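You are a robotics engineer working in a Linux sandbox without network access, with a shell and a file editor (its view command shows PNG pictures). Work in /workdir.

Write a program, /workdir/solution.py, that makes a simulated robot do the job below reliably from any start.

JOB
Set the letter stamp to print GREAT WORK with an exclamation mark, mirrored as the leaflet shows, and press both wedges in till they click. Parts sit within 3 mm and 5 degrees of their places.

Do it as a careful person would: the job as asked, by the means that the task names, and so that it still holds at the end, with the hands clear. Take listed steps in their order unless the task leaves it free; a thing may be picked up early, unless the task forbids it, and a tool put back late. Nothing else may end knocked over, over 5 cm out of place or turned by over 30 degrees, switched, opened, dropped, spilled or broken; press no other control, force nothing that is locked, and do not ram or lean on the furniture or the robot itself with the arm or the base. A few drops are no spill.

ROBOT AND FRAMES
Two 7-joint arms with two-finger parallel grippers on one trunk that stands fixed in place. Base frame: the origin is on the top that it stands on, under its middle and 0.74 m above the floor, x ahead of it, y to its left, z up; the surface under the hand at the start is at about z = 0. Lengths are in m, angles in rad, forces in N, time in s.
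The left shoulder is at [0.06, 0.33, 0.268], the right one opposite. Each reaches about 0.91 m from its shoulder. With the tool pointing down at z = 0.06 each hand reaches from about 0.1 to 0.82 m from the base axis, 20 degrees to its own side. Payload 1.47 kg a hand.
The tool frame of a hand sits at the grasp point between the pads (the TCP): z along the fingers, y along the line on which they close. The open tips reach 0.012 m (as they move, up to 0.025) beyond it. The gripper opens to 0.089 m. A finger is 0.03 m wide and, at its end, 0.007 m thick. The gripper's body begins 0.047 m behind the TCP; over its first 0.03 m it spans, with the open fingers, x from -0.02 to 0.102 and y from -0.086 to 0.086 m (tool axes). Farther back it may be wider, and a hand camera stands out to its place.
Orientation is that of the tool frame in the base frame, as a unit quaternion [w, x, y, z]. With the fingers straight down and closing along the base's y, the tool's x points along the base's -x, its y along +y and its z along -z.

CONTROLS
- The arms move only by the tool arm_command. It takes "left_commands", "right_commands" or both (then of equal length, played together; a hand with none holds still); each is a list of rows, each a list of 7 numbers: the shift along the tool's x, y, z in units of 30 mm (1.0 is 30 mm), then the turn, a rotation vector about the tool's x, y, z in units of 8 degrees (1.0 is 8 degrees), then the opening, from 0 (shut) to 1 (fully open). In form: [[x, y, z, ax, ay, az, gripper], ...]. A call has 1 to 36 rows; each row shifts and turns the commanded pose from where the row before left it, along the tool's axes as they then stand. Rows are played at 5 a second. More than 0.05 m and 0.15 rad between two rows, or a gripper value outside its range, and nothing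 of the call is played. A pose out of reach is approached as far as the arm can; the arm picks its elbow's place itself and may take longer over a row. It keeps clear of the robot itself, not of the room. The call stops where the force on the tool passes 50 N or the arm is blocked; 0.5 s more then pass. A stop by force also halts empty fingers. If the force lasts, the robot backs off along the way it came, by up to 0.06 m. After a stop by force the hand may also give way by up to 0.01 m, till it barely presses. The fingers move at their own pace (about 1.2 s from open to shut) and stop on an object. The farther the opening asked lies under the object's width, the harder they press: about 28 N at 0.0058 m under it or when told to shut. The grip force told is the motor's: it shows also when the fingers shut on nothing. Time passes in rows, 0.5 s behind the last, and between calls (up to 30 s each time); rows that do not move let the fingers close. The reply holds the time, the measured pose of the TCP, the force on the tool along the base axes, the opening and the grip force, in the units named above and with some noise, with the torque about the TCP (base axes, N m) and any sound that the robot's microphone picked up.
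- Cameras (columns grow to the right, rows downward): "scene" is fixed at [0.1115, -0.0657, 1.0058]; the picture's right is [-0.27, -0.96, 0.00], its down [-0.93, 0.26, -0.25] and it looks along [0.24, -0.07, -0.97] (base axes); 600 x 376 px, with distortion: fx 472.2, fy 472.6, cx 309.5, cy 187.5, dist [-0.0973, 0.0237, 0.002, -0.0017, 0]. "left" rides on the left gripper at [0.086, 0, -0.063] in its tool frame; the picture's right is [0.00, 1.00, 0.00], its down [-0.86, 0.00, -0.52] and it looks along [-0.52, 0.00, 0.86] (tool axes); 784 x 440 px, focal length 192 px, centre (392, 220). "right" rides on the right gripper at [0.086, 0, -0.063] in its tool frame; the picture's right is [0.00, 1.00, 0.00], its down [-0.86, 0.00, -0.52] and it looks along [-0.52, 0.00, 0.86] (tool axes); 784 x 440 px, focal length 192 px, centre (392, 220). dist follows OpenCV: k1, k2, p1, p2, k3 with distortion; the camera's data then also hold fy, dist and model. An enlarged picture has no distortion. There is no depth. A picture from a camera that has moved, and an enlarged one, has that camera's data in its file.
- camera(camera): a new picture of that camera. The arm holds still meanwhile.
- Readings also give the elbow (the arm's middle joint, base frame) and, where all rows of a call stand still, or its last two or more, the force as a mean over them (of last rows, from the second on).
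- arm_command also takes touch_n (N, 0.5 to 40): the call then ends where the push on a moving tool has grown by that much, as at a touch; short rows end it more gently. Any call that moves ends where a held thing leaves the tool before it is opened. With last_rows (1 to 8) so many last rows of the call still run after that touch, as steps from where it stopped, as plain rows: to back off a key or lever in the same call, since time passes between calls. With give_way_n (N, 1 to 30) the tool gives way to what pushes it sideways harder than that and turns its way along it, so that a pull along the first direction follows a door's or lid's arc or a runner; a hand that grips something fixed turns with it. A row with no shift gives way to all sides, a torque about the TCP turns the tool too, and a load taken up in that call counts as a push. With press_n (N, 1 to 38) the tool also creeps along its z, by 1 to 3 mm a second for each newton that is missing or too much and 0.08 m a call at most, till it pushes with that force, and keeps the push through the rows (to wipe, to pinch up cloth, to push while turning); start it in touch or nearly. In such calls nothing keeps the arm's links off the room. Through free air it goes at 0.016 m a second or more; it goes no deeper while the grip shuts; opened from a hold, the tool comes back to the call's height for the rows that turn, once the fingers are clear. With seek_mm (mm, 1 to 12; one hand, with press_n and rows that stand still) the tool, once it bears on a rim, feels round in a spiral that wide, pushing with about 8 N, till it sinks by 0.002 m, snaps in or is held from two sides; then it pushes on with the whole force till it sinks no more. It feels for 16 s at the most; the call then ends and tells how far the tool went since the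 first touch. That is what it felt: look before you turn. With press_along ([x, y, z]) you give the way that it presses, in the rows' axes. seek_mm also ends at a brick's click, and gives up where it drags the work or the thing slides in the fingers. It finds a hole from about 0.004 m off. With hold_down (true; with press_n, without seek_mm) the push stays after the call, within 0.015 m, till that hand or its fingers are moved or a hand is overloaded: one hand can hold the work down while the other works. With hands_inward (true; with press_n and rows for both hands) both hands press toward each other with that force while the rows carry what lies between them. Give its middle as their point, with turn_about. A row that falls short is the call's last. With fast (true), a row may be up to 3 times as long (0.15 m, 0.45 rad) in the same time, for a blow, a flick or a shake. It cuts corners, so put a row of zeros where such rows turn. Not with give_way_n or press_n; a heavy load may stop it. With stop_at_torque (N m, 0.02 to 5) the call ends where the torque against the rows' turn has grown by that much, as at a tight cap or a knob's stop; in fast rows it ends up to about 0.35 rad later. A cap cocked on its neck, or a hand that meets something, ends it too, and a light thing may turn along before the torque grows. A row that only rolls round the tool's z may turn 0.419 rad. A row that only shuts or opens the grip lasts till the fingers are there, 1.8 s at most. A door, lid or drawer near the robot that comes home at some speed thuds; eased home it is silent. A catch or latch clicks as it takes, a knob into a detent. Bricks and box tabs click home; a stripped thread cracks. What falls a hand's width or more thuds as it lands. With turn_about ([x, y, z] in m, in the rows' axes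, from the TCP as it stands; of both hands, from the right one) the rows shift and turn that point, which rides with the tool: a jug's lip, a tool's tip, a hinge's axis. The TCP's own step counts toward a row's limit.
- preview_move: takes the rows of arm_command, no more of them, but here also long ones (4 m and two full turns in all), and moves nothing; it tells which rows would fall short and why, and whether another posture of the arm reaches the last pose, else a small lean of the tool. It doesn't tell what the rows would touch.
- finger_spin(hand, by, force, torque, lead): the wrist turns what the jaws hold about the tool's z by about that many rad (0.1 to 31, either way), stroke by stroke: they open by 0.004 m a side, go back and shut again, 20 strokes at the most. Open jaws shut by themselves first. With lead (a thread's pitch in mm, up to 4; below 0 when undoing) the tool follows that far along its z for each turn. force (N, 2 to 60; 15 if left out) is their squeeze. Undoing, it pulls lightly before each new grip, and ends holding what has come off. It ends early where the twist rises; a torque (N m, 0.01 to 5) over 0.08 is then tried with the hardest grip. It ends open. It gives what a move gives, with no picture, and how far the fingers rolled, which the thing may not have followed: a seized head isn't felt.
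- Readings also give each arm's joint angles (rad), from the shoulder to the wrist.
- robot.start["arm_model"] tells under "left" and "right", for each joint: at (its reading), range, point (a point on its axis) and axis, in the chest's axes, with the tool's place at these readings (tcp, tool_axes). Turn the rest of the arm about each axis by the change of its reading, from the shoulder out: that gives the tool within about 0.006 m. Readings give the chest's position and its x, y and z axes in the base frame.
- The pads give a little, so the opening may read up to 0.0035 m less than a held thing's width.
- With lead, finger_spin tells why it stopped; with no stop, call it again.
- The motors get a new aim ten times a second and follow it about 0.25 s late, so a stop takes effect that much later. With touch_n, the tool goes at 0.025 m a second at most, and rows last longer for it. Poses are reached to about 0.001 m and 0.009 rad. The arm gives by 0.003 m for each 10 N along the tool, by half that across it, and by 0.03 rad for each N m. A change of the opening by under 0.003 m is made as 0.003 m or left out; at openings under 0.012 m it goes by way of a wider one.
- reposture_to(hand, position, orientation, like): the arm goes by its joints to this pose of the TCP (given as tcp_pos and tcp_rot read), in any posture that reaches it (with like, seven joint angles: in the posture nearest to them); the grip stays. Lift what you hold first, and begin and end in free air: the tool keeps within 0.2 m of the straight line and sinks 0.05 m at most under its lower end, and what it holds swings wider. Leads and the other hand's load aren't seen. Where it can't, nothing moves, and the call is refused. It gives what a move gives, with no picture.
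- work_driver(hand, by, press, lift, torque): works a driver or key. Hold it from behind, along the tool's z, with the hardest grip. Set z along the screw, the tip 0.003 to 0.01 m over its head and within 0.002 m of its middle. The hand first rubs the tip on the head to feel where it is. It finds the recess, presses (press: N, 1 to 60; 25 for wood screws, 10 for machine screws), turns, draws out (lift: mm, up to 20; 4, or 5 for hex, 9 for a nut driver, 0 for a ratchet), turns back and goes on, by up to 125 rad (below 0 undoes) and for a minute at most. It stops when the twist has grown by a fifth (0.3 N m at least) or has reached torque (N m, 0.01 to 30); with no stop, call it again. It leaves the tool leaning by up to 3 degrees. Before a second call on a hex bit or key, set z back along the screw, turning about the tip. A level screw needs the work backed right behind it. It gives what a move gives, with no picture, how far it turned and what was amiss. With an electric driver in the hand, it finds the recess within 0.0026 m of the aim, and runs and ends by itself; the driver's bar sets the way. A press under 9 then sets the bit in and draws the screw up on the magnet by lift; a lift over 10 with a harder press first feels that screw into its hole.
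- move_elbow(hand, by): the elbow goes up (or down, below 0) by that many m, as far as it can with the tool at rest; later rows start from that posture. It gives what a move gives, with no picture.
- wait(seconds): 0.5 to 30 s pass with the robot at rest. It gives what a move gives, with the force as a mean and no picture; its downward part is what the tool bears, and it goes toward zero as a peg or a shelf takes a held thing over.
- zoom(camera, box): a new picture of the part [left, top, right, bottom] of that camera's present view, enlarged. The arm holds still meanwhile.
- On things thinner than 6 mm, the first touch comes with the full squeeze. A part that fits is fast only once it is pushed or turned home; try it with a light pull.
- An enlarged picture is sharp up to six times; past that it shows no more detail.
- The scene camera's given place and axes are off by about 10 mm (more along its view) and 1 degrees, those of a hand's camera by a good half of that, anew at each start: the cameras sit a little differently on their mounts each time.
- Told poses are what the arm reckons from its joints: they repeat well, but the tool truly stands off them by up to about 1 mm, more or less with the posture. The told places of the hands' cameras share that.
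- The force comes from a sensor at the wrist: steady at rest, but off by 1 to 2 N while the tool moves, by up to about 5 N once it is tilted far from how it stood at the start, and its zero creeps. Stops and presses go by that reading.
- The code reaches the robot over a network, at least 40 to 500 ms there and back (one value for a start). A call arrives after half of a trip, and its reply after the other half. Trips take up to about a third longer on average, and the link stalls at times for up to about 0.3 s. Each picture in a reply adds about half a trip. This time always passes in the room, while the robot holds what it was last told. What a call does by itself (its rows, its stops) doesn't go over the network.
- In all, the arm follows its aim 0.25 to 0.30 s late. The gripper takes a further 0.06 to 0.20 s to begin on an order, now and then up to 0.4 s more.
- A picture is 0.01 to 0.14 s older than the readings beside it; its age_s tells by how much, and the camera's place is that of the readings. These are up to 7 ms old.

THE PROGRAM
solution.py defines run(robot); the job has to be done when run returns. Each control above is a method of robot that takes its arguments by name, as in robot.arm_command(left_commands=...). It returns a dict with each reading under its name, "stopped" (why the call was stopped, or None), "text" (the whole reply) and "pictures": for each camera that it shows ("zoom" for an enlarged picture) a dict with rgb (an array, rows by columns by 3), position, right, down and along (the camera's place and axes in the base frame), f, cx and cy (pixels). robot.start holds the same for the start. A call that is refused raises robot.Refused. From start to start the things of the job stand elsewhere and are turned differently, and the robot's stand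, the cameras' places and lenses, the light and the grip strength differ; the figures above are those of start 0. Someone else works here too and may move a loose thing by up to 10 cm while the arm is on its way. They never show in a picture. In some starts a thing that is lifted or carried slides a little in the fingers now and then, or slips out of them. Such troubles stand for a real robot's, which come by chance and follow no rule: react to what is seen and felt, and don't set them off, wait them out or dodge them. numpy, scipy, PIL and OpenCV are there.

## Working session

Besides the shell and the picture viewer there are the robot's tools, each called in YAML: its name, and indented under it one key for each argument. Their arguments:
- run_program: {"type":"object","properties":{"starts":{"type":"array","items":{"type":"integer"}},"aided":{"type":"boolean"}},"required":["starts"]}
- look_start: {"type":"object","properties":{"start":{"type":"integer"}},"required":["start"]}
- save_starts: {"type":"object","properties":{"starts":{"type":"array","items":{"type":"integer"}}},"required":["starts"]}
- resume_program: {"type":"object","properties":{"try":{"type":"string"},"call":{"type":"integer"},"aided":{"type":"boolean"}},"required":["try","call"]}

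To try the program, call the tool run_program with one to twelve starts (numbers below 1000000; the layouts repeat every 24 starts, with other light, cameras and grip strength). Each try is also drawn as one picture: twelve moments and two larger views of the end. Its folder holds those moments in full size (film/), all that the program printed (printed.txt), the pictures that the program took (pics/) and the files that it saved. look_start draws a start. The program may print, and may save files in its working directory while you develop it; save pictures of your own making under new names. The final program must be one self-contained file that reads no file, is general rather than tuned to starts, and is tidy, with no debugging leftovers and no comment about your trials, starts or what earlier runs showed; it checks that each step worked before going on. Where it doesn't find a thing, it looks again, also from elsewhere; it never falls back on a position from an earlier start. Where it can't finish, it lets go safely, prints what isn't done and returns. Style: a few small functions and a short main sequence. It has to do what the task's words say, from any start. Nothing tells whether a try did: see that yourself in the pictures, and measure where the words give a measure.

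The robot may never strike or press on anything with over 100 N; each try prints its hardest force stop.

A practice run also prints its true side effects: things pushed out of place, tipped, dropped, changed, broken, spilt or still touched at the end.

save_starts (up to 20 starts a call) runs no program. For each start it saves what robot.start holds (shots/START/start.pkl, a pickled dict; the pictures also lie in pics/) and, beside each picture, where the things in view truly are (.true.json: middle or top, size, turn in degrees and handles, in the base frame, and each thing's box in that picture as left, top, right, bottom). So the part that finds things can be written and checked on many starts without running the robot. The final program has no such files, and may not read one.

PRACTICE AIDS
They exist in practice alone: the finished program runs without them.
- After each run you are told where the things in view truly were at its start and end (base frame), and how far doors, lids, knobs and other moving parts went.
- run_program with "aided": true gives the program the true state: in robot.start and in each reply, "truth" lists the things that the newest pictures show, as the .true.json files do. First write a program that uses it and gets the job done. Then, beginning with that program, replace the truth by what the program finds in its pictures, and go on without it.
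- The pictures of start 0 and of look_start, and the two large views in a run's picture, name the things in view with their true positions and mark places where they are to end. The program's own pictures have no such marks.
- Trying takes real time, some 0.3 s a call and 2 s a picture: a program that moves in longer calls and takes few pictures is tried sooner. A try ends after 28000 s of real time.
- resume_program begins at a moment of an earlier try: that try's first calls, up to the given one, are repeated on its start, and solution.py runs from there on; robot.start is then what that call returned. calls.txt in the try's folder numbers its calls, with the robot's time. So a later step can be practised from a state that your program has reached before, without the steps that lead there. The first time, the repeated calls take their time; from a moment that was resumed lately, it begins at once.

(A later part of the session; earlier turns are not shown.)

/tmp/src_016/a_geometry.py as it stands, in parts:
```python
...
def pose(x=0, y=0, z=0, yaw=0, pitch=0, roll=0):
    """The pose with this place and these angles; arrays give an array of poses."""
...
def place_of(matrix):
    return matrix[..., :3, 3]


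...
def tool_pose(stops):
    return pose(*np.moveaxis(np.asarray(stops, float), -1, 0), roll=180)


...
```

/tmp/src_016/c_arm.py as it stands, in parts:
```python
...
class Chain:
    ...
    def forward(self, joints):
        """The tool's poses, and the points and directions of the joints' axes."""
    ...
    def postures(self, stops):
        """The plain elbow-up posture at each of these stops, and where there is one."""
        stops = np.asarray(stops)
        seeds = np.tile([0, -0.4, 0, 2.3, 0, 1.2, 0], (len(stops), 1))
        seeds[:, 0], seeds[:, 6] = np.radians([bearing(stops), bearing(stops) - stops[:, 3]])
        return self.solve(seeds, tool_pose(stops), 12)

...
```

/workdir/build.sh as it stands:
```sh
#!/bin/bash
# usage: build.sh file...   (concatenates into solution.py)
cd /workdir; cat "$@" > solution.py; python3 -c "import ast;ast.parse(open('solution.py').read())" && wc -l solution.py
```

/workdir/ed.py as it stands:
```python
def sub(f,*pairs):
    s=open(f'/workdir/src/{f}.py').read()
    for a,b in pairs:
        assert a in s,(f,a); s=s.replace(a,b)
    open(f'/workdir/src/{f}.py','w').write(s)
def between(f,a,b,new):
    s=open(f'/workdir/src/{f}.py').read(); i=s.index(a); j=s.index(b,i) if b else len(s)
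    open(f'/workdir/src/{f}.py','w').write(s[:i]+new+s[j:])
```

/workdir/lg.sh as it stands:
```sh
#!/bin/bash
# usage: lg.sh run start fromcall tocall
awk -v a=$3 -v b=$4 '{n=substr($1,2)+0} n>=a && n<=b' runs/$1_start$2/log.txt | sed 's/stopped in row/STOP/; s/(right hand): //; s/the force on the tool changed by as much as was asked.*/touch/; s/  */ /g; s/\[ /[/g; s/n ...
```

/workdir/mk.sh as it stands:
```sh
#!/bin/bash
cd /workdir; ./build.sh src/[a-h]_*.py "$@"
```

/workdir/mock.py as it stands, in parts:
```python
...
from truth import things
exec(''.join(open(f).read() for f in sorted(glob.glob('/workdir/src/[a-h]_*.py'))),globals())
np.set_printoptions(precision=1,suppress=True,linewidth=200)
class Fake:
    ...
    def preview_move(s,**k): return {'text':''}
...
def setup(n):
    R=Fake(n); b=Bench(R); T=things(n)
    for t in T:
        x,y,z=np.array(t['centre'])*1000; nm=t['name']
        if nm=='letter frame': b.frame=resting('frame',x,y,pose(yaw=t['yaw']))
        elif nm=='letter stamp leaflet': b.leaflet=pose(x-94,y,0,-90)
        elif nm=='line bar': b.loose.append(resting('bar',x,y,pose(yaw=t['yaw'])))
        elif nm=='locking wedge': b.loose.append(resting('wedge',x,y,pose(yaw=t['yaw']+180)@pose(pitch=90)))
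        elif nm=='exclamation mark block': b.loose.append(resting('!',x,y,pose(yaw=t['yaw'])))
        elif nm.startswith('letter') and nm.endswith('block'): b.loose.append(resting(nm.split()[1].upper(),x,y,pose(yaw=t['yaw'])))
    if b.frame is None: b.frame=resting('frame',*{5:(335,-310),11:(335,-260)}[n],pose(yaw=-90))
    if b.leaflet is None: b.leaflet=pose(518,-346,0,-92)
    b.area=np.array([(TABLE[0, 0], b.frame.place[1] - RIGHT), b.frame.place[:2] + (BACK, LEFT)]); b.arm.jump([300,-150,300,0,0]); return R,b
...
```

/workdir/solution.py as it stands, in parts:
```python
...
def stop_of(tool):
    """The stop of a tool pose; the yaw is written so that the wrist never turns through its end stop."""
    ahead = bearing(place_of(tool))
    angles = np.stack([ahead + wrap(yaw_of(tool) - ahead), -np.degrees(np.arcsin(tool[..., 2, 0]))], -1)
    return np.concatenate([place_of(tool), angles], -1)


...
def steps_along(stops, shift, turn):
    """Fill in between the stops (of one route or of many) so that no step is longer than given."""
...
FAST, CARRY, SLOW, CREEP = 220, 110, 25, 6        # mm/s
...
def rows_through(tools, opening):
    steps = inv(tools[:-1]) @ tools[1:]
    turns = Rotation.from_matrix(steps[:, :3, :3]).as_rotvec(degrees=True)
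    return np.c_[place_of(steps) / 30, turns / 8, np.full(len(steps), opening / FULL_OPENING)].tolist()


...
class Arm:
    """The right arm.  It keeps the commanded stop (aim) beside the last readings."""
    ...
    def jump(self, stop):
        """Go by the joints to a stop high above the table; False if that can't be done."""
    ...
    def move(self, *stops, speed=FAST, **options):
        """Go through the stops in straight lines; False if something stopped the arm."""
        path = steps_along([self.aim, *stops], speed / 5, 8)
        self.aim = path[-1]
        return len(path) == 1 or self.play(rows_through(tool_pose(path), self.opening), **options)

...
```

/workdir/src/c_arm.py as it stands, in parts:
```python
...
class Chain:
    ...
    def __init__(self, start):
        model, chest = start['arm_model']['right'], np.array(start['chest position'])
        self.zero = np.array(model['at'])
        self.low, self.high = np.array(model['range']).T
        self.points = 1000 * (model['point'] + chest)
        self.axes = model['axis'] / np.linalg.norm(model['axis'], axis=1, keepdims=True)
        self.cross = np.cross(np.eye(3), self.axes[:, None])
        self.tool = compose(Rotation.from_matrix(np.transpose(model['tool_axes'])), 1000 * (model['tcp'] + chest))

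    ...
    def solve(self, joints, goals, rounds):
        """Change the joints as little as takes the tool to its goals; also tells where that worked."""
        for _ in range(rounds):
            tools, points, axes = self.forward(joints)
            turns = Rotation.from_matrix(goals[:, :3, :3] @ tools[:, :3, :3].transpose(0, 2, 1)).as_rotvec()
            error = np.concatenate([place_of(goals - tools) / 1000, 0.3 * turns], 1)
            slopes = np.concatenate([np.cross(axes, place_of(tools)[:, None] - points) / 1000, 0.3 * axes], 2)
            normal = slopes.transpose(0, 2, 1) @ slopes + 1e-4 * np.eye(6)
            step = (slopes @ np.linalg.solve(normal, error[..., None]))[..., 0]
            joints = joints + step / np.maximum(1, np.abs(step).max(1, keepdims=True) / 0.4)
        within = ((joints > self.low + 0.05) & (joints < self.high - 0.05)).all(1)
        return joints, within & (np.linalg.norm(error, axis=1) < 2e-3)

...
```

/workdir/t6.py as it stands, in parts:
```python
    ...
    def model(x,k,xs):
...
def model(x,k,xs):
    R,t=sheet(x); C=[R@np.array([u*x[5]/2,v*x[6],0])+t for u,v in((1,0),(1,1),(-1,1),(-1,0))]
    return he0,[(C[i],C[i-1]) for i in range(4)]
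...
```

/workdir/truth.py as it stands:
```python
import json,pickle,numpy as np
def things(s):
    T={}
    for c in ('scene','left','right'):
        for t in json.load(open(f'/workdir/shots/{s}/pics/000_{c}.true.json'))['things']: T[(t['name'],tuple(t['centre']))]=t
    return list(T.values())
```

```bash
cd /workdir && cat > t33.py <<'E'
from mock import *
np.set_printoptions(precision=3,suppress=True,linewidth=200)
R,b=setup(0)
ch=b.arm.chain
print('low',ch.low,'high',ch.high); print(ch.zero); print(ch.points); print(ch.axes)
for n in range(24):
    T=things(n); f=[t for t in T if t['name']=='letter frame']; print(n,f[0]['centre'] if f else None,end='; ')
print()
# least q4 over the swivel
from scipy.optimize import least_squares
goal=tool_pose([264,-338,41,90,0])
for flip in (0,1):
  for q3 in np.arange(0,1.7,0.2):
    def res(q):
        t=ch.forward(q[None])[0][0]
        return np.r_[place_of(t-goal),300*Rotation.from_matrix(goal[:3,:3]@t[:3,:3].T).as_rotvec(),100*(q[2]-q3)]
    if q3==0: q=ch.postures([[264,-338,41,90,0]])[0][0]+flip*np.array([0,0,0,0,np.pi,-2.4,np.pi])
    r=least_squares(res,q); q=r.x; print(flip,q,round(r.cost,3))
E
python3 t33.py
```

```text
low [-3.054 -2.025 -3.054 -0.052 -3.054 -1.658 -3.054] high [3.054 2.059 3.054 3.159 3.054 3.107 3.054]
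[-0.974 -0.767  0.35   2.463  0.242  1.42   2.387]
[[  60.  -330.   268.1]
 [  60.  -330.   268.1]
 [ -54.3 -161.8  479.1]
 [ -19.4 -181.1  513.3]
 [ 248.3 -407.3  535.9]
 [ 248.3 -407.3  535.9]
 [ 303.4 -459.3  438.8]]
[[ 0.     0.     1.   ]
 [ 0.827  0.562  0.   ]
 [-0.39   0.574  0.72 ]
 [ 0.638  0.732 -0.238]
 [ 0.72  -0.677 -0.151]
 [ 0.685  0.729 -0.001]
 [-0.002  0.    -1.   ]]
0 [0.335, -0.11, 0.012]; 1 [0.285, -0.16, 0.012]; 2 [0.335, -0.11, 0.012]; 3 [0.285, -0.06, 0.012]; 4 [0.335, -0.11, 0.012]; 5 None; 6 [0.335, -0.21, 0.012]; 7 [0.285, -0.06, 0.012]; 8 [0.285, -0.06, 0.012]; 9 [0.335, -0.11, 0.012]; 10 [0.285, -0.06, 0.012]; 11 None; 12 [0.285, -0.06, 0.012]; 13 None; 14 [0.335, -0.11, 0.012]; 15 [0.285, -0.06, 0.012]; 16 [0.335, -0.11, 0.012]; 17 [0.335, -0.11, 0.012]; 18 [0.335, -0.11, 0.012]; 19 [0.335, -0.11, 0.012]; 20 [0.285, -0.06, 0.012]; 21 [0.335, -0.11, 0.012]; 22 [0.335, -0.11, 0.012]; 23 None; 
0 [-0.039 -0.564 -0.     3.174 -0.     0.531 -1.609] 0.0
0 [-0.151 -0.568  0.2    3.171  0.209  0.539 -1.733] 0.0
0 [-0.27  -0.582  0.4    3.162  0.412  0.563 -1.855] 0.0
0 [-0.398 -0.611  0.6    3.148  0.605  0.606 -1.975] 0.0
0 [-0.536 -0.667  0.8    3.129  0.789  0.675 -2.092] 0.0
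0 [-0.682 -0.768  1.     3.107  0.971  0.787 -2.212] 0.0
0 [-0.832 -0.965  1.2    3.081  1.162  0.988 -2.335] 0.0
0 [-0.975 -1.398  1.4    3.053  1.385  1.413 -2.458] 0.0
0 [-1.034 -2.19   1.6    3.046  1.668  2.184 -2.488] 0.0
1 [-0.039  0.019  0.     2.661  3.142 -0.461  1.532] 0.0
1 [-0.235  0.02   0.2    2.661  3.133 -0.461  1.543] 0.0
1 [-0.432  0.021  0.4    2.661  3.123 -0.461  1.555] 0.0
1 [-0.628  0.023  0.6    2.661  3.112 -0.461  1.569] 0.0
1 [-0.822  0.027  0.8    2.661  3.097 -0.462  1.588] 0.0
1 [-1.014  0.035  1.     2.662  3.076 -0.462  1.615] 0.0
1 [-1.2    0.05   1.2    2.663  3.038 -0.463  1.663] 0.0
1 [-1.367  0.086  1.4    2.667  2.952 -0.468  1.773] 0.0
1 [-1.475  0.208  1.6    2.691  2.696 -0.499  2.093] 0.0
```

```bash
cd /workdir && cp solution.py /tmp/sol_017.py && cp -r src /tmp/src_017 && cat > src/x_near.py <<'E'


def run(robot):
    np.set_printoptions(precision=3, suppress=True, linewidth=200)
    arm = Arm(robot)
    def show(tag):
        print(tag, stop_of(arm.tool).round(1), arm.joints, np.array(arm.reply['right_elbow']), arm.reply['stopped'], 'short' in arm.reply['text'])
    arm.opening = 20
    show('start')
    for yaw in (90, -90):
        arm.jump([320, -150, 280, yaw, 0]); show('home')
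        arm.move([345, -338, 130, yaw, 0]); show('lane')
        for goal in ([264, -338, 90, yaw, 0], [264, -338, 55, yaw, 0], [250, -338, 55, yaw, 0], [230, -338, 55, yaw, 0], [230, -338, 130, yaw, 0], [345, -338, 130, yaw, 0]):
            rows = rows_through(tool_pose(steps_along([arm.aim, goal], 150, 30)), arm.opening)
            print('  preview', robot.preview_move(right_commands=rows)['text'][:400].replace('\n', ' '))
            arm.move(goal, speed=CARRY, touch_n=8); show(str(goal))
        arm.move([320, -150, 280, yaw, 0])
E
./mk.sh src/x_near.py
```

```text
1438 solution.py
```

resume_program:
  try: "017_start13"
  call: 22

```text
start 13: the program ran to its end; ended at 104 s after 30 calls; force stops 0; side effects: none; picture: runs/019_start13/film.png
truly, at the start (base frame, m): line bar middle [0.393, -0.491, 0.007], turned -114.0 degrees; letter g block middle [0.239, -0.68, 0.014], turned 77.0 degrees; letter r block middle [0.217, -0.192, 0.014], turned -177.0 degrees; letter e block middle [0.264, -0.568, 0.014], turned -113.0 degrees; letter a block middle [0.309, -0.572, 0.014], turned -9.0 degrees; letter t block middle [0.369, -0.256, 0.014], turned 57.0 degrees; letter w block middle [0.289, -0.157, 0.014], turned -143.0 degrees; letter o block middle [0.447, -0.14, 0.014], turned -26.0 degrees; letter r block middle [0.364, -0.609, 0.014], turned 135.0 degrees; letter k block middle [0.293, -0.675, 0.014], turned 149.0 degrees; exclamation mark block middle [0.117, -0.496, 0.014], turned -47.0 degrees; locking wedge middle [0.103, -0.581, 0.007], turned 9.0 degrees; wooden grip middle [0.395, 0.055, 0.048], turned -90.0 degrees; yellow ink roller middle [0.32, 0.055, 0.01], turned -90.0 degrees; knurled nut middle [0.415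, 0.135, 0.006], turned -90.0 degrees; green ink roller middle [0.35, 0.12, 0.01], turned -90.0 degrees
truly, at the end (base frame, m): line bar middle [0.393, -0.491, 0.007], turned -114.0 degrees; letter g block middle [0.239, -0.68, 0.014], turned 77.0 degrees; letter r block middle [0.217, -0.192, 0.014], turned -177.0 degrees; letter t block middle [0.369, -0.256, 0.014], turned 57.0 degrees; letter w block middle [0.289, -0.157, 0.014], turned -143.0 degrees; letter o block middle [0.447, -0.14, 0.014], turned -26.0 degrees; letter r block middle [0.364, -0.609, 0.014], turned 135.0 degrees; letter k block middle [0.293, -0.675, 0.014], turned 149.0 degrees; locking wedge middle [0.116, -0.093, 0.007], turned -165.0 degrees; locking wedge middle [0.103, -0.581, 0.007], turned 9.0 degrees; wooden grip middle [0.395, 0.055, 0.048], turned -90.0 degrees; yellow ink roller middle [0.32, 0.055, 0.01], turned -90.0 degrees; letter frame middle [0.285, -0.36, 0.012], turned -90.0 degrees; red ink roller middle [0.24, 0.055, 0.01], turned -90.0 degrees; pin cap middle [0.182, 0.058, 0.007], turned -90.0 degrees; green ink roller middle [0.35, 0.12, 0.01], turned -90.0 degrees
38.5  130.2   90.2   -0.2] [ 0.33  -0.543 -0.382  2.81  -0.253  0.859 -1.407] [-0.037 -0.384  0.544] None False
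  preview every row is in reach
[264, -338, 90, 90, 0] [ 264.4 -337.8   89.7   90.2   -0.1] [ 0.204 -0.853 -0.351  3.112 -0.34   0.88  -1.384] [-0.121 -0.386  0.498] None False
  preview every row is in reach
[264, -338, 55, 90, 0] [ 263.5 -337.8   54.9   90.2   -0.1] [ 0.188 -0.679 -0.382  3.156 -0.386  0.665 -1.379] [-0.08  -0.377  0.527] None False
  preview every row is in reach
[250, -338, 55, 90, 0] [ 250.1 -337.5   54.8   90.2   -0.2] [ 0.449 -0.902 -0.834  3.163 -0.843  0.887 -1.107] [-0.111 -0.455  0.477] None False
  preview every row is in reach
[230, -338, 55, 90, 0] [ 230.4 -337.4   55.1   90.2   -0.1] [ 0.724 -1.737 -1.361  3.163 -1.356  1.73  -0.829] [-0.124 -0.561  0.231] None False
  preview every row is in reach
[230, -338, 130, 90, 0] [ 229.7 -337.1  130.    90.2   -0.1] [ 0.913 -1.726 -0.904  3.03  -0.922  1.794 -0.752] [-0.087 -0.588  0.255] None False
  preview every row is in reach
[345, -338, 130, 90, 0] [ 345.3 -338.1  130.4   90.2   -0.1] [ 1.299 -1.424 -1.159  2.698 -1.136  1.607 -0.681] [ 0.029 -0.619  0.331] None False
home [ 319.9 -149.7  279.7  -89.8   -0.3] [ 0.59  -0.555  0.016  2.4    0.003  1.3    2.171] [-0.032 -0.39   0.545] None False
lane [ 344.6 -337.6  130.2  -89.8   -0.2] [ 0.33  -0.541 -0.375  2.81  -0.257  0.859  1.742] [-0.037 -0.384  0.544] None False
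  preview every row is in reach
[264, -338, 90, -90, 0] [ 264.5 -337.6   89.8  -89.8   -0.2] [ 0.211 -0.853 -0.349  3.11  -0.346  0.881  1.768] [-0.12  -0.387  0.498] None False
  preview every row is in reach
[264, -338, 55, -90, 0] [ 264.2 -337.8   54.3  -89.8   -0.2] [ 0.19  -0.67  -0.374  3.154 -0.386  0.66   1.77 ] [-0.078 -0.376  0.528] None False
  preview every row is in reach
[250, -338, 55, -90, 0] [ 250.5 -337.5   54.8  -89.8   -0.2] [ 0.45  -0.899 -0.827  3.163 -0.845  0.883  2.04 ] [-0.11  -0.455  0.478] None False
  preview every row is in reach
[230, -338, 55, -90, 0] [ 230.5 -337.7   54.9  -89.8    0.1] [ 0.724 -1.744 -1.365  3.161 -1.361  1.737  2.313] [-0.123 -0.561  0.228] None False
  preview every row is in reach
[230, -338, 130, -90, 0] [ 229.9 -337.7  130.8  -89.8   -0.2] [ 0.92  -1.726 -0.901  3.026 -0.92   1.799  2.396] [-0.086 -0.589  0.255] None False
  preview every row is in reach
[345, -338, 130, -90, 0] [ 345.6 -337.9  129.8  -89.8   -0.1] [ 1.306 -1.431 -1.162  2.695 -1.141  1.618  2.468] [ 0.031 -0.62   0.33 ] None False
```

```bash
cd /workdir && python3 - <<'E'
from ed import *
sub('c_arm',("""        self.low, self.high = np.array(model['range']).T
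""","""        self.low, self.high = (np.array(model['range']) + (0.05, -0.05)).T
        self.high[3] += 0.09      # the arm gains this much by swinging its fully bent elbow aside
"""),("((joints > self.low + 0.05) & (joints < self.high - 0.05)).all(1)","((joints > self.low) & (joints < self.high)).all(1)"))
s=open('mock.py').read()
s=s.replace("{5:(335,-310),11:(335,-260)}","{5:(335,-310),11:(335,-260),13:(285,-360),23:(335,-260)}").replace("b.leaflet=pose(518,-346,0,-92)","b.leaflet=pose(518,-346,0,-92) if n!=13 else pose(467,-360,0,-90)")
open('mock.py','w').write(s)
E
nproc; seq 0 23 | xargs -P 4 -n 1 env OMP_NUM_THREADS=1 OPENBLAS_NUM_THREADS=1 python3 mock.py 2>&1 | cut -c1-330
```

```text
2
1 missing [] bar-0 G+0 R+0 E-0 A-0 T-0 W-0 O-0 R-0 K-0 !+0 wedge+22 >[ 390. -152.]-68 wedge-0 wedge+22 >[180.  -2.]-68 wedge-0 bad 9 t 451 cpu 12
0 missing [] bar-0 G-0 R+0 E+0 A-0 T-0 W+12 >[ 423. -224.]+12 W+0 O-0 R+12 >[ 424. -225.]+12 R+0 K-0 !-0 wedge+22 >[ 408. -309.]-68 wedge-0 wedge+22 >[336. 162.]-68 wedge-0 bad 0 t 484 cpu 15
3 missing [] bar-0 G-0 R-0 E+12 >[ 393. -114.]+12 E+0 A-0 T+0 W-0 O-0 R-0 K+12 >[ 393. -174.]+12 K+0 !+0 wedge+22 >[180. -22.]-68 wedge+0 wedge-68 >[ 399. -222.]+22 wedge-0 bad 1 t 488 cpu 15
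2 missing [] bar-0 G-0 R-0 E-0 A-12 >[ 423. -224.]-12 A-0 T-0 W-0 O-0 R+22 >[245.  20.]+22 R+0 K-0 !-0 wedge+22 >[210. -12.]-68 wedge-0 wedge+35 >[240. -42.]-55 wedge-0 bad 0 t 477 cpu 16
4 missing [] bar-12 >[ 426. -218.]-12 bar+0 G+12 >[ 447. -322.]+12 G+0 R-0 E-0 A+0 T-0 W-0 O-0 R-0 K+0 !-0 wedge+22 >[294. 102.]-68 wedge-0 wedge+22 >[ 432. -339.]-68 wedge-0 bad 0 t 501 cpu 14
6 missing [] bar-0 G+22 >[ 455. -200.]+22 G+0 R-0 E+0 A+0 T-0 W+22 >[300. -49.]+22 W-0 O-0 R-0 K-0 !-0 wedge+22 >[ 450. -292.]-68 wedge-0 wedge-68 >[ 429. -312.]+22 wedge-0 bad 0 t 494 cpu 15
5 missing ['E'] bar-0 G-0 R-0 >[450. -98.]+0 R-0 A-0 T+12 >[334. -95.]+12 T+0 W-0 O-0 R-0 K-0 !+0 wedge+22 >[ 450. -314.]-68 wedge-0 wedge-0 >[ 360. -128.]-0 wedge+22 >[ 432. -167.]-68 wedge+0 bad 14 t 472 cpu 16
7 missing [] bar-0 G-0 R+0 E+12 >[ 423. -302.]+12 E-0 A-0 T+0 W+12 >[184.   5.]+12 W+0 O-0 R+12 >[177.   6.]+12 R+0 K+12 >[184.   5.]+12 K+0 !-0 wedge+22 >[390. -82.]-68 wedge-0 wedge+22 >[ 390. -214.]-68 wedge-0 bad 0 t 545 cpu 18
8 missing [] bar+22 >[ 420. -283.]+22 bar-0 G-0 R-0 E-0 A-0 T-0 W-0 O+0 R+22 >[188.   7.]+22 R-0 K-0 !-0 wedge+22 >[390. -94.]-68 wedge-0 wedge+22 >[ 378. -169.]-68 wedge+0 bad 0 t 471 cpu 15
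9 missing [] bar-0 G-0 R-0 E-0 A-0 T-0 W-0 O-0 R-0 K+12 >[ 423. -224.]+12 K+0 !-0 wedge+22 >[228.   3.]-68 wedge-0 wedge+22 >[ 429. -360.]-68 wedge-0 bad 0 t 435 cpu 13
10 missing [] bar-0 G-0 R-0 E-0 A-0 T-0 W+12 >[180.   7.]+12 W-0 O-0 R-0 K+0 !-0 wedge+22 >[261. 104.]-68 wedge-0 wedge-0 >[390.   2.]-0 wedge+22 >[390.  -4.]-68 wedge-0 bad 0 t 506 cpu 16
11 missing [] bar-0 G-12 >[ 364. -495.]-12 G-0 R-0 E+12 >[ 423. -142.]+12 E+0 A-0 T-0 W-0 O-0 R+0 K-0 !-0 wedge+22 >[ 372. -477.]-68 wedge+0 wedge+22 >[420. -42.]-68 wedge+0 bad 0 t 466 cpu 14
13 missing ['wedge'] bar-0 G-0 R+0 E-0 A-0 T-0 W-0 O+0 R-0 K-0 !+12 >[ 332. -541.]+12 !-0 wedge+22 >[ 264. -628.]-68 wedge-0 bad 0 t 409 cpu 10
12 missing [] bar-0 G-0 R+0 E-0 A+22 >[ 395. -170.]+22 A-0 T-0 W-0 O-0 R-12 >[184.   5.]-12 R-0 K-12 >[184.   5.]-12 K-0 !-0 wedge+22 >[261. 104.]-68 wedge-0 wedge+22 >[ 390. -214.]-68 wedge-0 bad 0 t 526 cpu 18
15 missing [] bar-0 G+12 >[ 393. -204.]+12 G+0 R-0 E+22 >[ 390. -109.]+22 E-0 A+0 T-0 W-0 O-0 R-0 K-0 !-0 wedge+22 >[180.   8.]-68 wedge+0 wedge+22 >[ 390. -214.]-68 wedge-0 bad 0 t 474 cpu 15
14 missing [] bar-0 G-0 R-0 E-0 A-0 T-0 W-0 >[450. -78.]-0 W-0 O-0 R+22 >[249. -18.]+22 R-0 K-0 !-0 wedge-12 >[ 421. -228.]-12 wedge+22 >[ 432. -249.]-68 wedge-0 wedge+22 >[321.  54.]-68 wedge-0 bad 1 t 516 cpu 19
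16 missing [] bar-0 G-0 R-0 E-0 A+0 T-0 W+0 O-0 R-0 K+22 >[ 455. -190.]+22 K-0 !-0 wedge+22 >[258.  33.]-68 wedge-0 wedge-0 >[ 420. -258.]+0 wedge+22 >[ 420. -252.]-68 wedge-0 bad 0 t 491 cpu 17
17 missing [] bar-0 G-0 R-0 E-0 A-0 T-0 W-0 O-0 R-0 K-0 !-0 wedge+35 >[240. -42.]-55 wedge-0 wedge-0 >[390. 162.]+0 wedge+22 >[369. 150.]-68 wedge+0 bad 0 t 457 cpu 14
18 missing [] bar-0 G-0 R-0 E-0 A-0 T-0 W-12 >[ 423. -224.]-12 W-0 O-0 R-0 K-0 !+0 wedge+0 >[240. -18.]+0 wedge+22 >[201.  54.]-68 wedge-0 wedge+22 >[219. -30.]-68 wedge+0 bad 5 t 499 cpu 17
19 missing [] bar-0 G+22 >[ 425. -310.]+22 G-0 R+0 E-0 A-0 T-0 W-0 O-0 R+0 K-0 !-0 wedge+22 >[ 420. -252.]-68 wedge-0 wedge+22 >[396.  72.]-68 wedge-0 bad 0 t 463 cpu 14
21 missing [] bar-0 G-0 R-0 E+12 >[270.  17.]+12 E-0 A-0 T+0 W-0 O-0 R-0 K-0 !-0 wedge+22 >[249.  54.]-68 wedge-0 wedge+22 >[ 420. -282.]-68 wedge+0 bad 0 t 450 cpu 14
20 missing [] bar-0 G-0 R-0 E-0 A-0 T-0 W-0 O-0 R-0 K+22 >[ 395. -140.]+22 K+0 !-0 wedge-12 >[ 391. -148.]-12 wedge+22 >[ 390. -142.]-68 wedge+0 wedge+22 >[276. 122.]-68 wedge-0 bad 0 t 500 cpu 16
23 missing [] bar-0 G-0 R-0 E-0 A+12 >[ 424. -375.]+12 A+0 T-0 W-0 O-0 R-0 K-0 !-0 wedge+22 >[ 393. -440.]+22 wedge+22 >[ 402. -417.]-68 wedge-0 wedge+22 >[372.  -9.]-68 wedge+0 bad 2 t 484 cpu 11
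22 missing [] bar-0 G-0 R-0 E-0 A-0 T-0 W-0 O-0 R+12 >[245. -18.]+12 R-0 K+0 !+0 wedge+0 >[240. -18.]+0 wedge+22 >[231.  24.]-68 wedge-0 wedge+22 >[ 420. -252.]-68 wedge-0 bad 0 t 520 cpu 12
```

```bash
cd /workdir && sed 's#/workdir/src/#/tmp/src_017/#' mock.py > mock_old.py && for n in 1 5 18; do python3 mock_old.py $n | cut -c1-330; done; rm mock_old.py; ./mk.sh src/x_debug.py
```

```text
1 missing [] bar-0 G+0 R+0 E-0 A-0 T-12 >[214.  -5.]-12 T-0 W-0 O-0 R-0 K-0 !+0 wedge+22 >[ 390. -152.]-68 wedge-0 wedge+22 >[201.  70.]-68 wedge-0 bad 0 t 476 cpu 6
5 missing ['E'] bar-0 G-0 R-0 >[450. -98.]+0 R-0 A-0 T+22 >[338. -93.]+22 T+0 W-0 O-0 R-0 K-12 >[ 393. -454.]-12 K+0 !+0 wedge+22 >[ 450. -314.]-68 wedge-0 wedge+12 >[ 361. -127.]+12 wedge+22 >[ 369. -146.]-68 wedge-0 bad 0 t 498 cpu 8
18 missing [] bar-0 G-0 R-0 E-0 A-0 T-0 W-22 >[ 425. -220.]-22 W-0 O-0 R-0 K-0 !+0 wedge+0 >[240. -18.]+0 wedge+22 >[201.  54.]-68 wedge-0 wedge+22 >[228.   3.]-68 wedge-0 bad 5 t 497 cpu 8
1507 solution.py
```

run_program:
  starts: [13,37,61]
  aided: true

```text
start 13: the program ran to its end; ended at 1732 s after 921 calls; force stops 0; side effects: none; picture: runs/020_start13/film.png
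truly, at the start (base frame, m): line bar middle [0.393, -0.491, 0.007], turned -114.0 degrees; letter g block middle [0.239, -0.68, 0.014], turned 77.0 degrees; letter r block middle [0.217, -0.192, 0.014], turned -177.0 degrees; letter e block middle [0.264, -0.568, 0.014], turned -113.0 degrees; letter a block middle [0.309, -0.572, 0.014], turned -9.0 degrees; letter t block middle [0.369, -0.256, 0.014], turned 57.0 degrees; letter w block middle [0.289, -0.157, 0.014], turned -143.0 degrees; letter o block middle [0.447, -0.14, 0.014], turned -26.0 degrees; letter r block middle [0.364, -0.609, 0.014], turned 135.0 degrees; letter k block middle [0.293, -0.675, 0.014], turned 149.0 degrees; exclamation mark block middle [0.117, -0.496, 0.014], turned -47.0 degrees; locking wedge middle [0.103, -0.581, 0.007], turned 9.0 degrees; wooden grip middle [0.395, 0.055, 0.048], turned -90.0 degrees; yellow ink roller middle [0.32, 0.055, 0.01], turned -90.0 degrees; knurled nut middle [0.415, 0.135, 0.006], turned -90.0 degrees; green ink roller middle [0.35, 0.12, 0.01], turned -90.0 degrees
truly, at the end (base frame, m): line bar middle [0.28, -0.36, 0.019], turned 94.0 degrees; letter g block middle [0.304, -0.408, 0.026], turned -85.0 degrees; letter r block middle [0.302, -0.385, 0.026], turned -86.0 degrees; letter e block middle [0.301, -0.365, 0.026], turned -85.0 degrees; letter a block middle [0.299, -0.343, 0.026], turned -85.0 degrees; letter t block middle [0.298, -0.32, 0.026], turned -86.0 degrees; letter w block middle [0.262, -0.409, 0.026], turned -86.0 degrees; letter o block middle [0.26, -0.384, 0.026], turned 94.0 degrees; letter r block middle [0.259, -0.362, 0.026], turned -86.0 degrees; letter k block middle [0.257, -0.34, 0.026], turned -86.0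 degrees; exclamation mark block middle [0.256, -0.322, 0.026], turned -86.0 degrees; locking wedge middle [0.255, -0.306, 0.024], turned 93.0 degrees; locking wedge middle [0.296, -0.303, 0.024], turned 94.0 degrees; wooden grip middle [0.395, 0.055, 0.048], turned -90.0 degrees; yellow ink roller middle [0.32, 0.055, 0.01], turned -90.0 degrees; letter frame middle [0.28, -0.359, 0.012], turned -86.0 degrees
Trying again: the bar does not sit in its place.
Trying again: the bar is out of reach.
Trying again: the bar is out of reach.
Trying again: the bar is out of reach.
Trying again: the bar slipped out.
Trying again: the frame is not where it was.
Trying again: the fingers did not get hold of the E.
calls 921 t 1731.8 real 4257

start 37: the program ran to its end; ended at 663 s after 399 calls; force stops 0; side effects: none; picture: runs/020_start37/film.png
truly, at the start (base frame, m): line bar middle [0.392, -0.491, 0.007], turned -114.0 degrees; letter g block middle [0.239, -0.68, 0.014], turned 77.0 degrees; letter r block middle [0.217, -0.192, 0.014], turned -177.0 degrees; letter e block middle [0.264, -0.568, 0.014], turned -113.0 degrees; letter a block middle [0.309, -0.572, 0.014], turned -9.0 degrees; letter t block middle [0.369, -0.256, 0.014], turned 57.0 degrees; letter w block middle [0.289, -0.158, 0.014], turned -143.0 degrees; letter o block middle [0.447, -0.14, 0.014], turned -27.0 degrees; letter r block middle [0.364, -0.609, 0.014], turned 135.0 degrees; letter k block middle [0.293, -0.675, 0.014], turned 149.0 degrees; exclamation mark block middle [0.117, -0.496, 0.014], turned -47.0 degrees; locking wedge middle [0.103, -0.581, 0.007], turned 9.0 degrees; wooden grip middle [0.395, 0.055, 0.048], turned -90.0 degrees; yellow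 ink roller middle [0.32, 0.055, 0.01], turned -90.0 degrees; knurled nut middle [0.415, 0.135, 0.006], turned -90.0 degrees; green ink roller middle [0.35, 0.12, 0.01], turned -90.0 degrees
truly, at the end (base frame, m): line bar middle [0.285, -0.36, 0.019], turned 90.0 degrees; letter g block middle [0.306, -0.409, 0.026], turned -90.0 degrees; letter r block middle [0.305, -0.387, 0.026], turned -90.0 degrees; letter e block middle [0.305, -0.366, 0.026], turned -90.0 degrees; letter a block middle [0.306, -0.345, 0.026], turned -90.0 degrees; letter t block middle [0.305, -0.322, 0.026], turned -90.0 degrees; letter w block middle [0.264, -0.409, 0.026], turned -90.0 degrees; letter o block middle [0.264, -0.383, 0.026], turned -90.0 degrees; letter r block middle [0.264, -0.361, 0.026], turned -90.0 degrees; letter k block middle [0.264, -0.34, 0.026], turned -90.0 degrees; exclamation mark block middle [0.264, -0.321, 0.026], turned -90.0 degrees; locking wedge middle [0.264, -0.305, 0.024], turned 90.0 degrees; locking wedge middle [0.305, -0.305, 0.024], turned 90.0 degrees; wooden grip middle [0.395, 0.055, 0.048], turned -90.0 degrees; yellow ink roller middle [0.32, 0.055, 0.01], turned -90.0 degrees; letter frame middle [0.285, -0.36, 0.012], turned -90.0 degrees
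calls 399 t 663.1 real 1787

start 61: the program ran to its end; ended at 567 s after 402 calls; force stops 0; side effects: none; picture: runs/020_start61/film.png
truly, at the start (base frame, m): line bar middle [0.393, -0.491, 0.007], turned -114.0 degrees; letter g block middle [0.239, -0.68, 0.014], turned 77.0 degrees; letter r block middle [0.217, -0.192, 0.014], turned -177.0 degrees; letter e block middle [0.264, -0.568, 0.014], turned -113.0 degrees; letter a block middle [0.309, -0.572, 0.014], turned -9.0 degrees; letter t block middle [0.369, -0.256, 0.014], turned 57.0 degrees; letter w block middle [0.289, -0.157, 0.014], turned -143.0 degrees; letter o block middle [0.447, -0.14, 0.014], turned -26.0 degrees; letter r block middle [0.364, -0.609, 0.014], turned 135.0 degrees; letter k block middle [0.293, -0.675, 0.014], turned 149.0 degrees; exclamation mark block middle [0.117, -0.496, 0.014], turned -47.0 degrees; locking wedge middle [0.103, -0.581, 0.007], turned 9.0 degrees; wooden grip middle [0.395, 0.055, 0.048], turned -90.0 degrees; yellow ink roller middle [0.32, 0.055, 0.01], turned -90.0 degrees; green ink roller middle [0.35, 0.12, 0.01], turned -90.0 degrees; red ink roller middle [0.24, 0.055, 0.01], turned -90.0 degrees
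truly, at the end (base frame, m): line bar middle [0.285, -0.36, 0.019], turned -90.0 degrees; letter g block middle [0.306, -0.411, 0.026], turned -90.0 degrees; letter r block middle [0.306, -0.388, 0.026], turned -90.0 degrees; letter e block middle [0.306, -0.368, 0.026], turned -89.0 degrees; letter a block middle [0.306, -0.345, 0.026], turned -90.0 degrees; letter t block middle [0.306, -0.322, 0.026], turned -91.0 degrees; letter w block middle [0.265, -0.409, 0.026], turned -90.0 degrees; letter o block middle [0.264, -0.383, 0.026], turned -90.0 degrees; letter r block middle [0.264, -0.361, 0.026], turned -90.0 degrees; letter k block middle [0.264, -0.34, 0.026], turned -90.0 degrees; exclamation mark block middle [0.265, -0.321, 0.026], turned -90.0 degrees; locking wedge middle [0.265, -0.305, 0.024], turned 89.0 degrees; locking wedge middle [0.306, -0.305, 0.024], turned 90.0 degrees; wooden grip middle [0.395, 0.055, 0.048], turned -90.0 degrees; yellow ink roller middle [0.32, 0.055, 0.01], turned -90.0 degrees; letter frame middle [0.285, -0.36, 0.012], turned -90.0 degrees
calls 402 t 566.8 real 1517
```

```bash
cd /workdir; ./lg.sh 020 13 38 100 190 | grep -v "plan \|repo \|recognise" | head -70; grep -n "TROUBLE\|FALLEN" runs/020_start13/log.txt | sed 's/  */ /g' | cut -c1-230
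```

```text
[43 t81] leaflet [467.12 -390.97 0. -90. 0. 0. ]
[43 t81] oblong bar [393.15 -490.53 6.9 -114. 0. 0. ] 0.063
[44 t86] >> pick bar
[46 t91] arm_ 12 [393.3 -489.5 78.4 -113.99 -0.25] w29.2 F [0.4 -0.3 0.1] M [0.05 0.07 0. ] 
[47 t91] best_fit bar 35 [392.35 -492.2 6.9 -114.01 0. 0. ] moved [7.84 23.94 0. -0.01 0. 0. ] q0.70 TRUE line bar [393. -491. 7.] yaw -114.0 tilt 0
[47 t91] best_fit bar 7 [392.35 -492.18 6.9 -114.01 0. 0. ] moved [2.98 -0.01 0. 0. 0. 0. ] q0.69 TRUE line bar [393. -491. 7.] yaw -114.0 tilt 0
[47 t91] >> take bar
[48 t93] arm_ 1 [392.6 -491. 60.4 -114.08 -0.19] w29.2 F [0.3 -0.3 0.3] M [0.05 0.04 0. ] 
[49 t96] arm_ 7 {'touch_n': 8} [392.5 -492.6 28.6 -113.99 -0.25] w29.2 F [0.1 -0.5 0. ] M [0.07 0.03 -0.01] 
[50 t98] arm_ 2 [392. -491.7 28.8 -113.99 -0.25] w16.0 F [0.2 -0.2 0.2] M [-0.01 0.09 -0.02] 
[51 t100] arm_ 3 [392.3 -492.2 78.9 -113.99 -0.25] w16.0 F [0.4 -0.4 -1. ] M [0.07 0.06 -0.01] 
[51 t100] >> set_in_frame bar
[53 t106] arm_ 27 [284.6 -360.9 78.7 90.16 -0.24] w16.0 F [0.4 -0.1 -0.5] M [0.03 0.06 -0.01] 
[54 t106] best_fit frame 1 [285.06 -360. 11.09 -90.04 0. 0. ] moved [-0.41 -0.17 -0.03 -0.04 0. 0. ] q0.72 TRUE letter frame [285. -360. 12.] yaw -90.0 tilt 0
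[54 t106] told-aim [-0.2 -0.75 0.36 -0.01 -0.06 0.07]
[55 t106] best_fit bar 1 [284.44 -361.18 56.28 -90.32 0.43 -0.12] moved [0.49 0.13 -0.05 -0.3 0.49 -0.02] q0.74 TRUE line bar [284. -362. 57.] yaw 90.0 tilt 0
[55 t106] best_fit bar 7 [284.48 -361.15 56.32 -90.31 0.47 -0.12] moved [2.98 0.03 0.04 0.01 0.04 -0. ] q0.76 TRUE line bar [284. -362. 57.] yaw 90.0 tilt 0
[56 t109] arm_ 5 {'touch_n': 5} [284.5 -359.5 53.8 90.49 0.32] w16.0 F [0.3 -0.1 -0.9] M [0.02 0.05 0. ] 
[57 t111] arm_ 12 {'touch_n': 5} [284.8 -359.9 51. 90.32 0.81] w16.0 F [0.4 -0.4 0. ] M [-0.04 0.04 -0.02] STOP 6 touch
[58 t113] arm_ 2 [284.7 -359.5 51.3 90.16 0.32] w16.0 F [2.2 1.5 -1. ] M [0.02 -0.07 -0.09] 
[59 t131] arm_ 2 {'press_n': 8, 'seek_mm': 3} [279.4 -358.9 39.1 94.46 0.42] w16.0 F [8. -1.5 7.2] M [0.15 -0.07 -0.22] 
[60 t133] arm_ 2 [279.3 -358.7 39. 94.3 0.34] w24.4 F [0.3 -0.1 0. ] M [0.02 0.05 0. ] 
[61 t134] arm_ 3 [273. -357.2 85.3 94.78 0.22] w24.4 F [-0.1 -0.3 0.1] M [0.04 0.01 0.01] 
[61 t134] >> is_in_place bar
[62 t134] best_fit bar 3 [284.04 -357.71 18.94 -90.53 -0.43 -0.29] moved [-2.29 -1.02 0. -0.49 -0.43 -0.29] q0.11 TRUE line bar [279. -359. 19.] yaw 94.0 tilt 0
[64 t138] arm_ 10 [313.7 -148.3 276.1 137.44 -0.39] w24.4 F [0.3 0. -0.3] M [0. 0.04 0. ] 
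[73 t157] leaflet [467.12 -390.97 0. -90. 0. 0. ]
[73 t157] oblong bar [316.72 -596.27 6.9 -18. 0. 0. ] 0.035
[75 t164] arm_ 7 [285.5 -387.8 145.4 -89.84 0.08] w24.4 F [0.3 -0.3 0. ] M [0.05 0.06 0. ] 
[78 t168] arm_ 13 [312.8 -359.2 145.8 -0. -0. ] w24.4 F [0. -0.4 0.2] M [0.06 -0.01 0. ] 
[81 t173] arm_ 13 [285. -332.3 146.1 90.16 -0.24] w24.4 F [0.4 -0.2 -0.1] M [0.04 0.05 0. ] 
[84 t177] arm_ 10 [261.9 -344.1 146. 144.94 0.04] w24.4 F [0.2 -0.1 0. ] M [0.02 0.04 -0.02] 
[85 t177] oblong bar [240.67 -364.68 18.9 -86. 0. 0. ] 0.042
[85 t177] oblong bar [330.45 -358.4 18.9 -86. 0. 0. ] 0.061
[85 t177] oblong bar [273.68 -360.14 18.9 -92. 0. 0. ] 0.044
[85 t177] oblong bar [230.24 -364.78 18.9 -78. 0. 0. ] 0.039
[85 t177] best_fit bar 36 [240.55 -355.48 9.04 -85.94 0.07 3.7 ] moved [-1.95 2.39 2.14 0.06 0.07 3.7 ] q0.32 TRUE line bar [279. -359. 19.] yaw 94.0 tilt 0
[85 t177] best_fit bar 12 [240.52 -355.48 8.99 -85.84 0.02 4.48] moved [3. -0.03 -0.05 0.11 -0.04 0.78] q0.37 TRUE line bar [279. -359. 19.] yaw 94.0 tilt 0
[85 t177] FALLEN 6.1s 4 ('Thing', 'bar', ([240.52, -355.48, 6.9 , -85.84, 0. , 0. ]), '') TRUE line bar [279. -359. 19.] yaw 94.0 tilt 0
[87 t186] arm_ 7 [320. -149.9 279.7 149.73 -0.05] w24.4 F [0.2 -0.4 0.1] M [0.07 0.02 0. ] 
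[88 t188] >> pick bar
[88 t188] >> fetch bar
[88 t188] >> pick bar
[97 t206] leaflet [467.12 -390.97 0. -90. 0. 0. ]
[97 t206] oblong bar [316.72 -596.27 6.9 -18. 0. 0. ] 0.035
[99 t214] arm_ 7 [284.7 -387.8 145.5 -90.16 0.32] w24.4 F [0.2 -0.5 0.3] M [0.08 0.04 0.01] 
89:[85 t177] FALLEN 6.1s 4 ('Thing', 'bar', array([ 240.52, -355.48, 6.9 , -85.84, 0. , 0. ]), '') TRUE line bar [ 279. -359. 19.] yaw 94.0 tilt 0
120:[109 t226] FALLEN 5.8s 4 None 
159:[147 t294] FALLEN 5.8s 4 ('Stray', 'bar', array([ 279.7 , -359.83, 17.72, -86.14, -0.59, 4.12]), np.float64(24.61739591638483)) TRUE line bar [ 279. -359. 19.] yaw 94.0 tilt 0
174:[159 t320] FALLEN 5.5s 4 None 
189:[171 t346] FALLEN 5.6s 4 None 
205:[184 t378] FALLEN 5.6s 4 ('Stray', 'bar', array([ 287.33, -372.98, 27.17, -91.65, -3.41, 3.45]), np.float64(34.06751759900967)) TRUE line bar [ 279. -359. 19.] yaw 94.0 tilt 0
220:[196 t401] FALLEN 5.6s 4 None 
236:[209 t433] FALLEN 5.4s 4 None 
252:[222 t462] FALLEN 5.5s 4 None 
291:[260 t528] FALLEN 5.4s 4 ('Stray', 'bar', array([ 279.53, -358.53, 17.89, -86.07, -0.05, 3.57]), np.float64(24.78693812740211)) TRUE line bar [ 279. -359. 19.] yaw 94.0 tilt 0
306:[272 t554] FALLEN 5.9s 4 None 
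321:[284 t580] FALLEN 5.5s 4 ('Stray', 'bar', array([ 242.8 , -369.15, 14.72, -85.63, -0.93, -1.25]), np.float64(21.623626917945327)) TRUE line bar [ 279. -359. 19.] yaw 94.0 tilt 0
348:[308 t629] FALLEN 5.6s 4 ('Stray', 'bar', array([ 241.62, -355.07, 14.12, -86.1 , 0.32, -1.23]), np.float64(21.024168998205507)) TRUE line bar [ 279. -359. 19.] yaw 94.0 tilt 0
375:[332 t678] FALLEN 6.1s 4 None 
414:[370 t745] FALLEN 5.8s 4 ('Stray', 'bar', array([ 278. , -336.5 , 18.13, -85.91, -0.06, 4.51]), np.float64(25.034295636941103)) TRUE line bar [ 279. -359. 19.] yaw 94.0 tilt 0
429:[382 t772] FALLEN 6.2s 4 None 
444:[394 t800] FALLEN 6.2s 4 None 
460:[407 t833] FALLEN 6.2s 4 ('Stray', 'bar', array([ 282.99, -382.23, 30.14, -85.18, 0.56, -1.04]), np.float64(37.03656080866534)) TRUE line bar [ 279. -359. 19.] yaw 94.0 tilt 0
475:[419 t857] FALLEN 6.0s 4 ('Stray', 'bar', array([ 282.72, -403.45, 17.87, -85.86, -0.24, -0.86]), np.float64(24.774815253479574)) TRUE line bar [ 279. -359. 19.] yaw 94.0 tilt 0
509:[447 t907] FALLEN 5.7s 4 ('Thing', 'bar', array([ 390.02, -374.82, 6.9 , -89.78, 0. , 0. ]), '') TRUE line bar [ 390. -374. 7.] yaw 90.0 tilt 0
524:[458 t934] TROUBLE in take the bar slipped out
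525:[458 t934] TROUBLE in pick the bar slipped out
540:[470 t949] FALLEN 5.8s 4 ('Thing', 'bar', array([ 389.75, -374.16, 6.9 , -89.85, 0. , 0. ]), '') TRUE line bar [ 390. -374. 7.] yaw 90.0 tilt 0
559:[483 t980] TROUBLE in set_in_frame the frame is not where it was
713:[625 t1238] TROUBLE in take the fingers did not get hold of the E
714:[625 t1238] TROUBLE in pick the fingers did not get hold of the E
```

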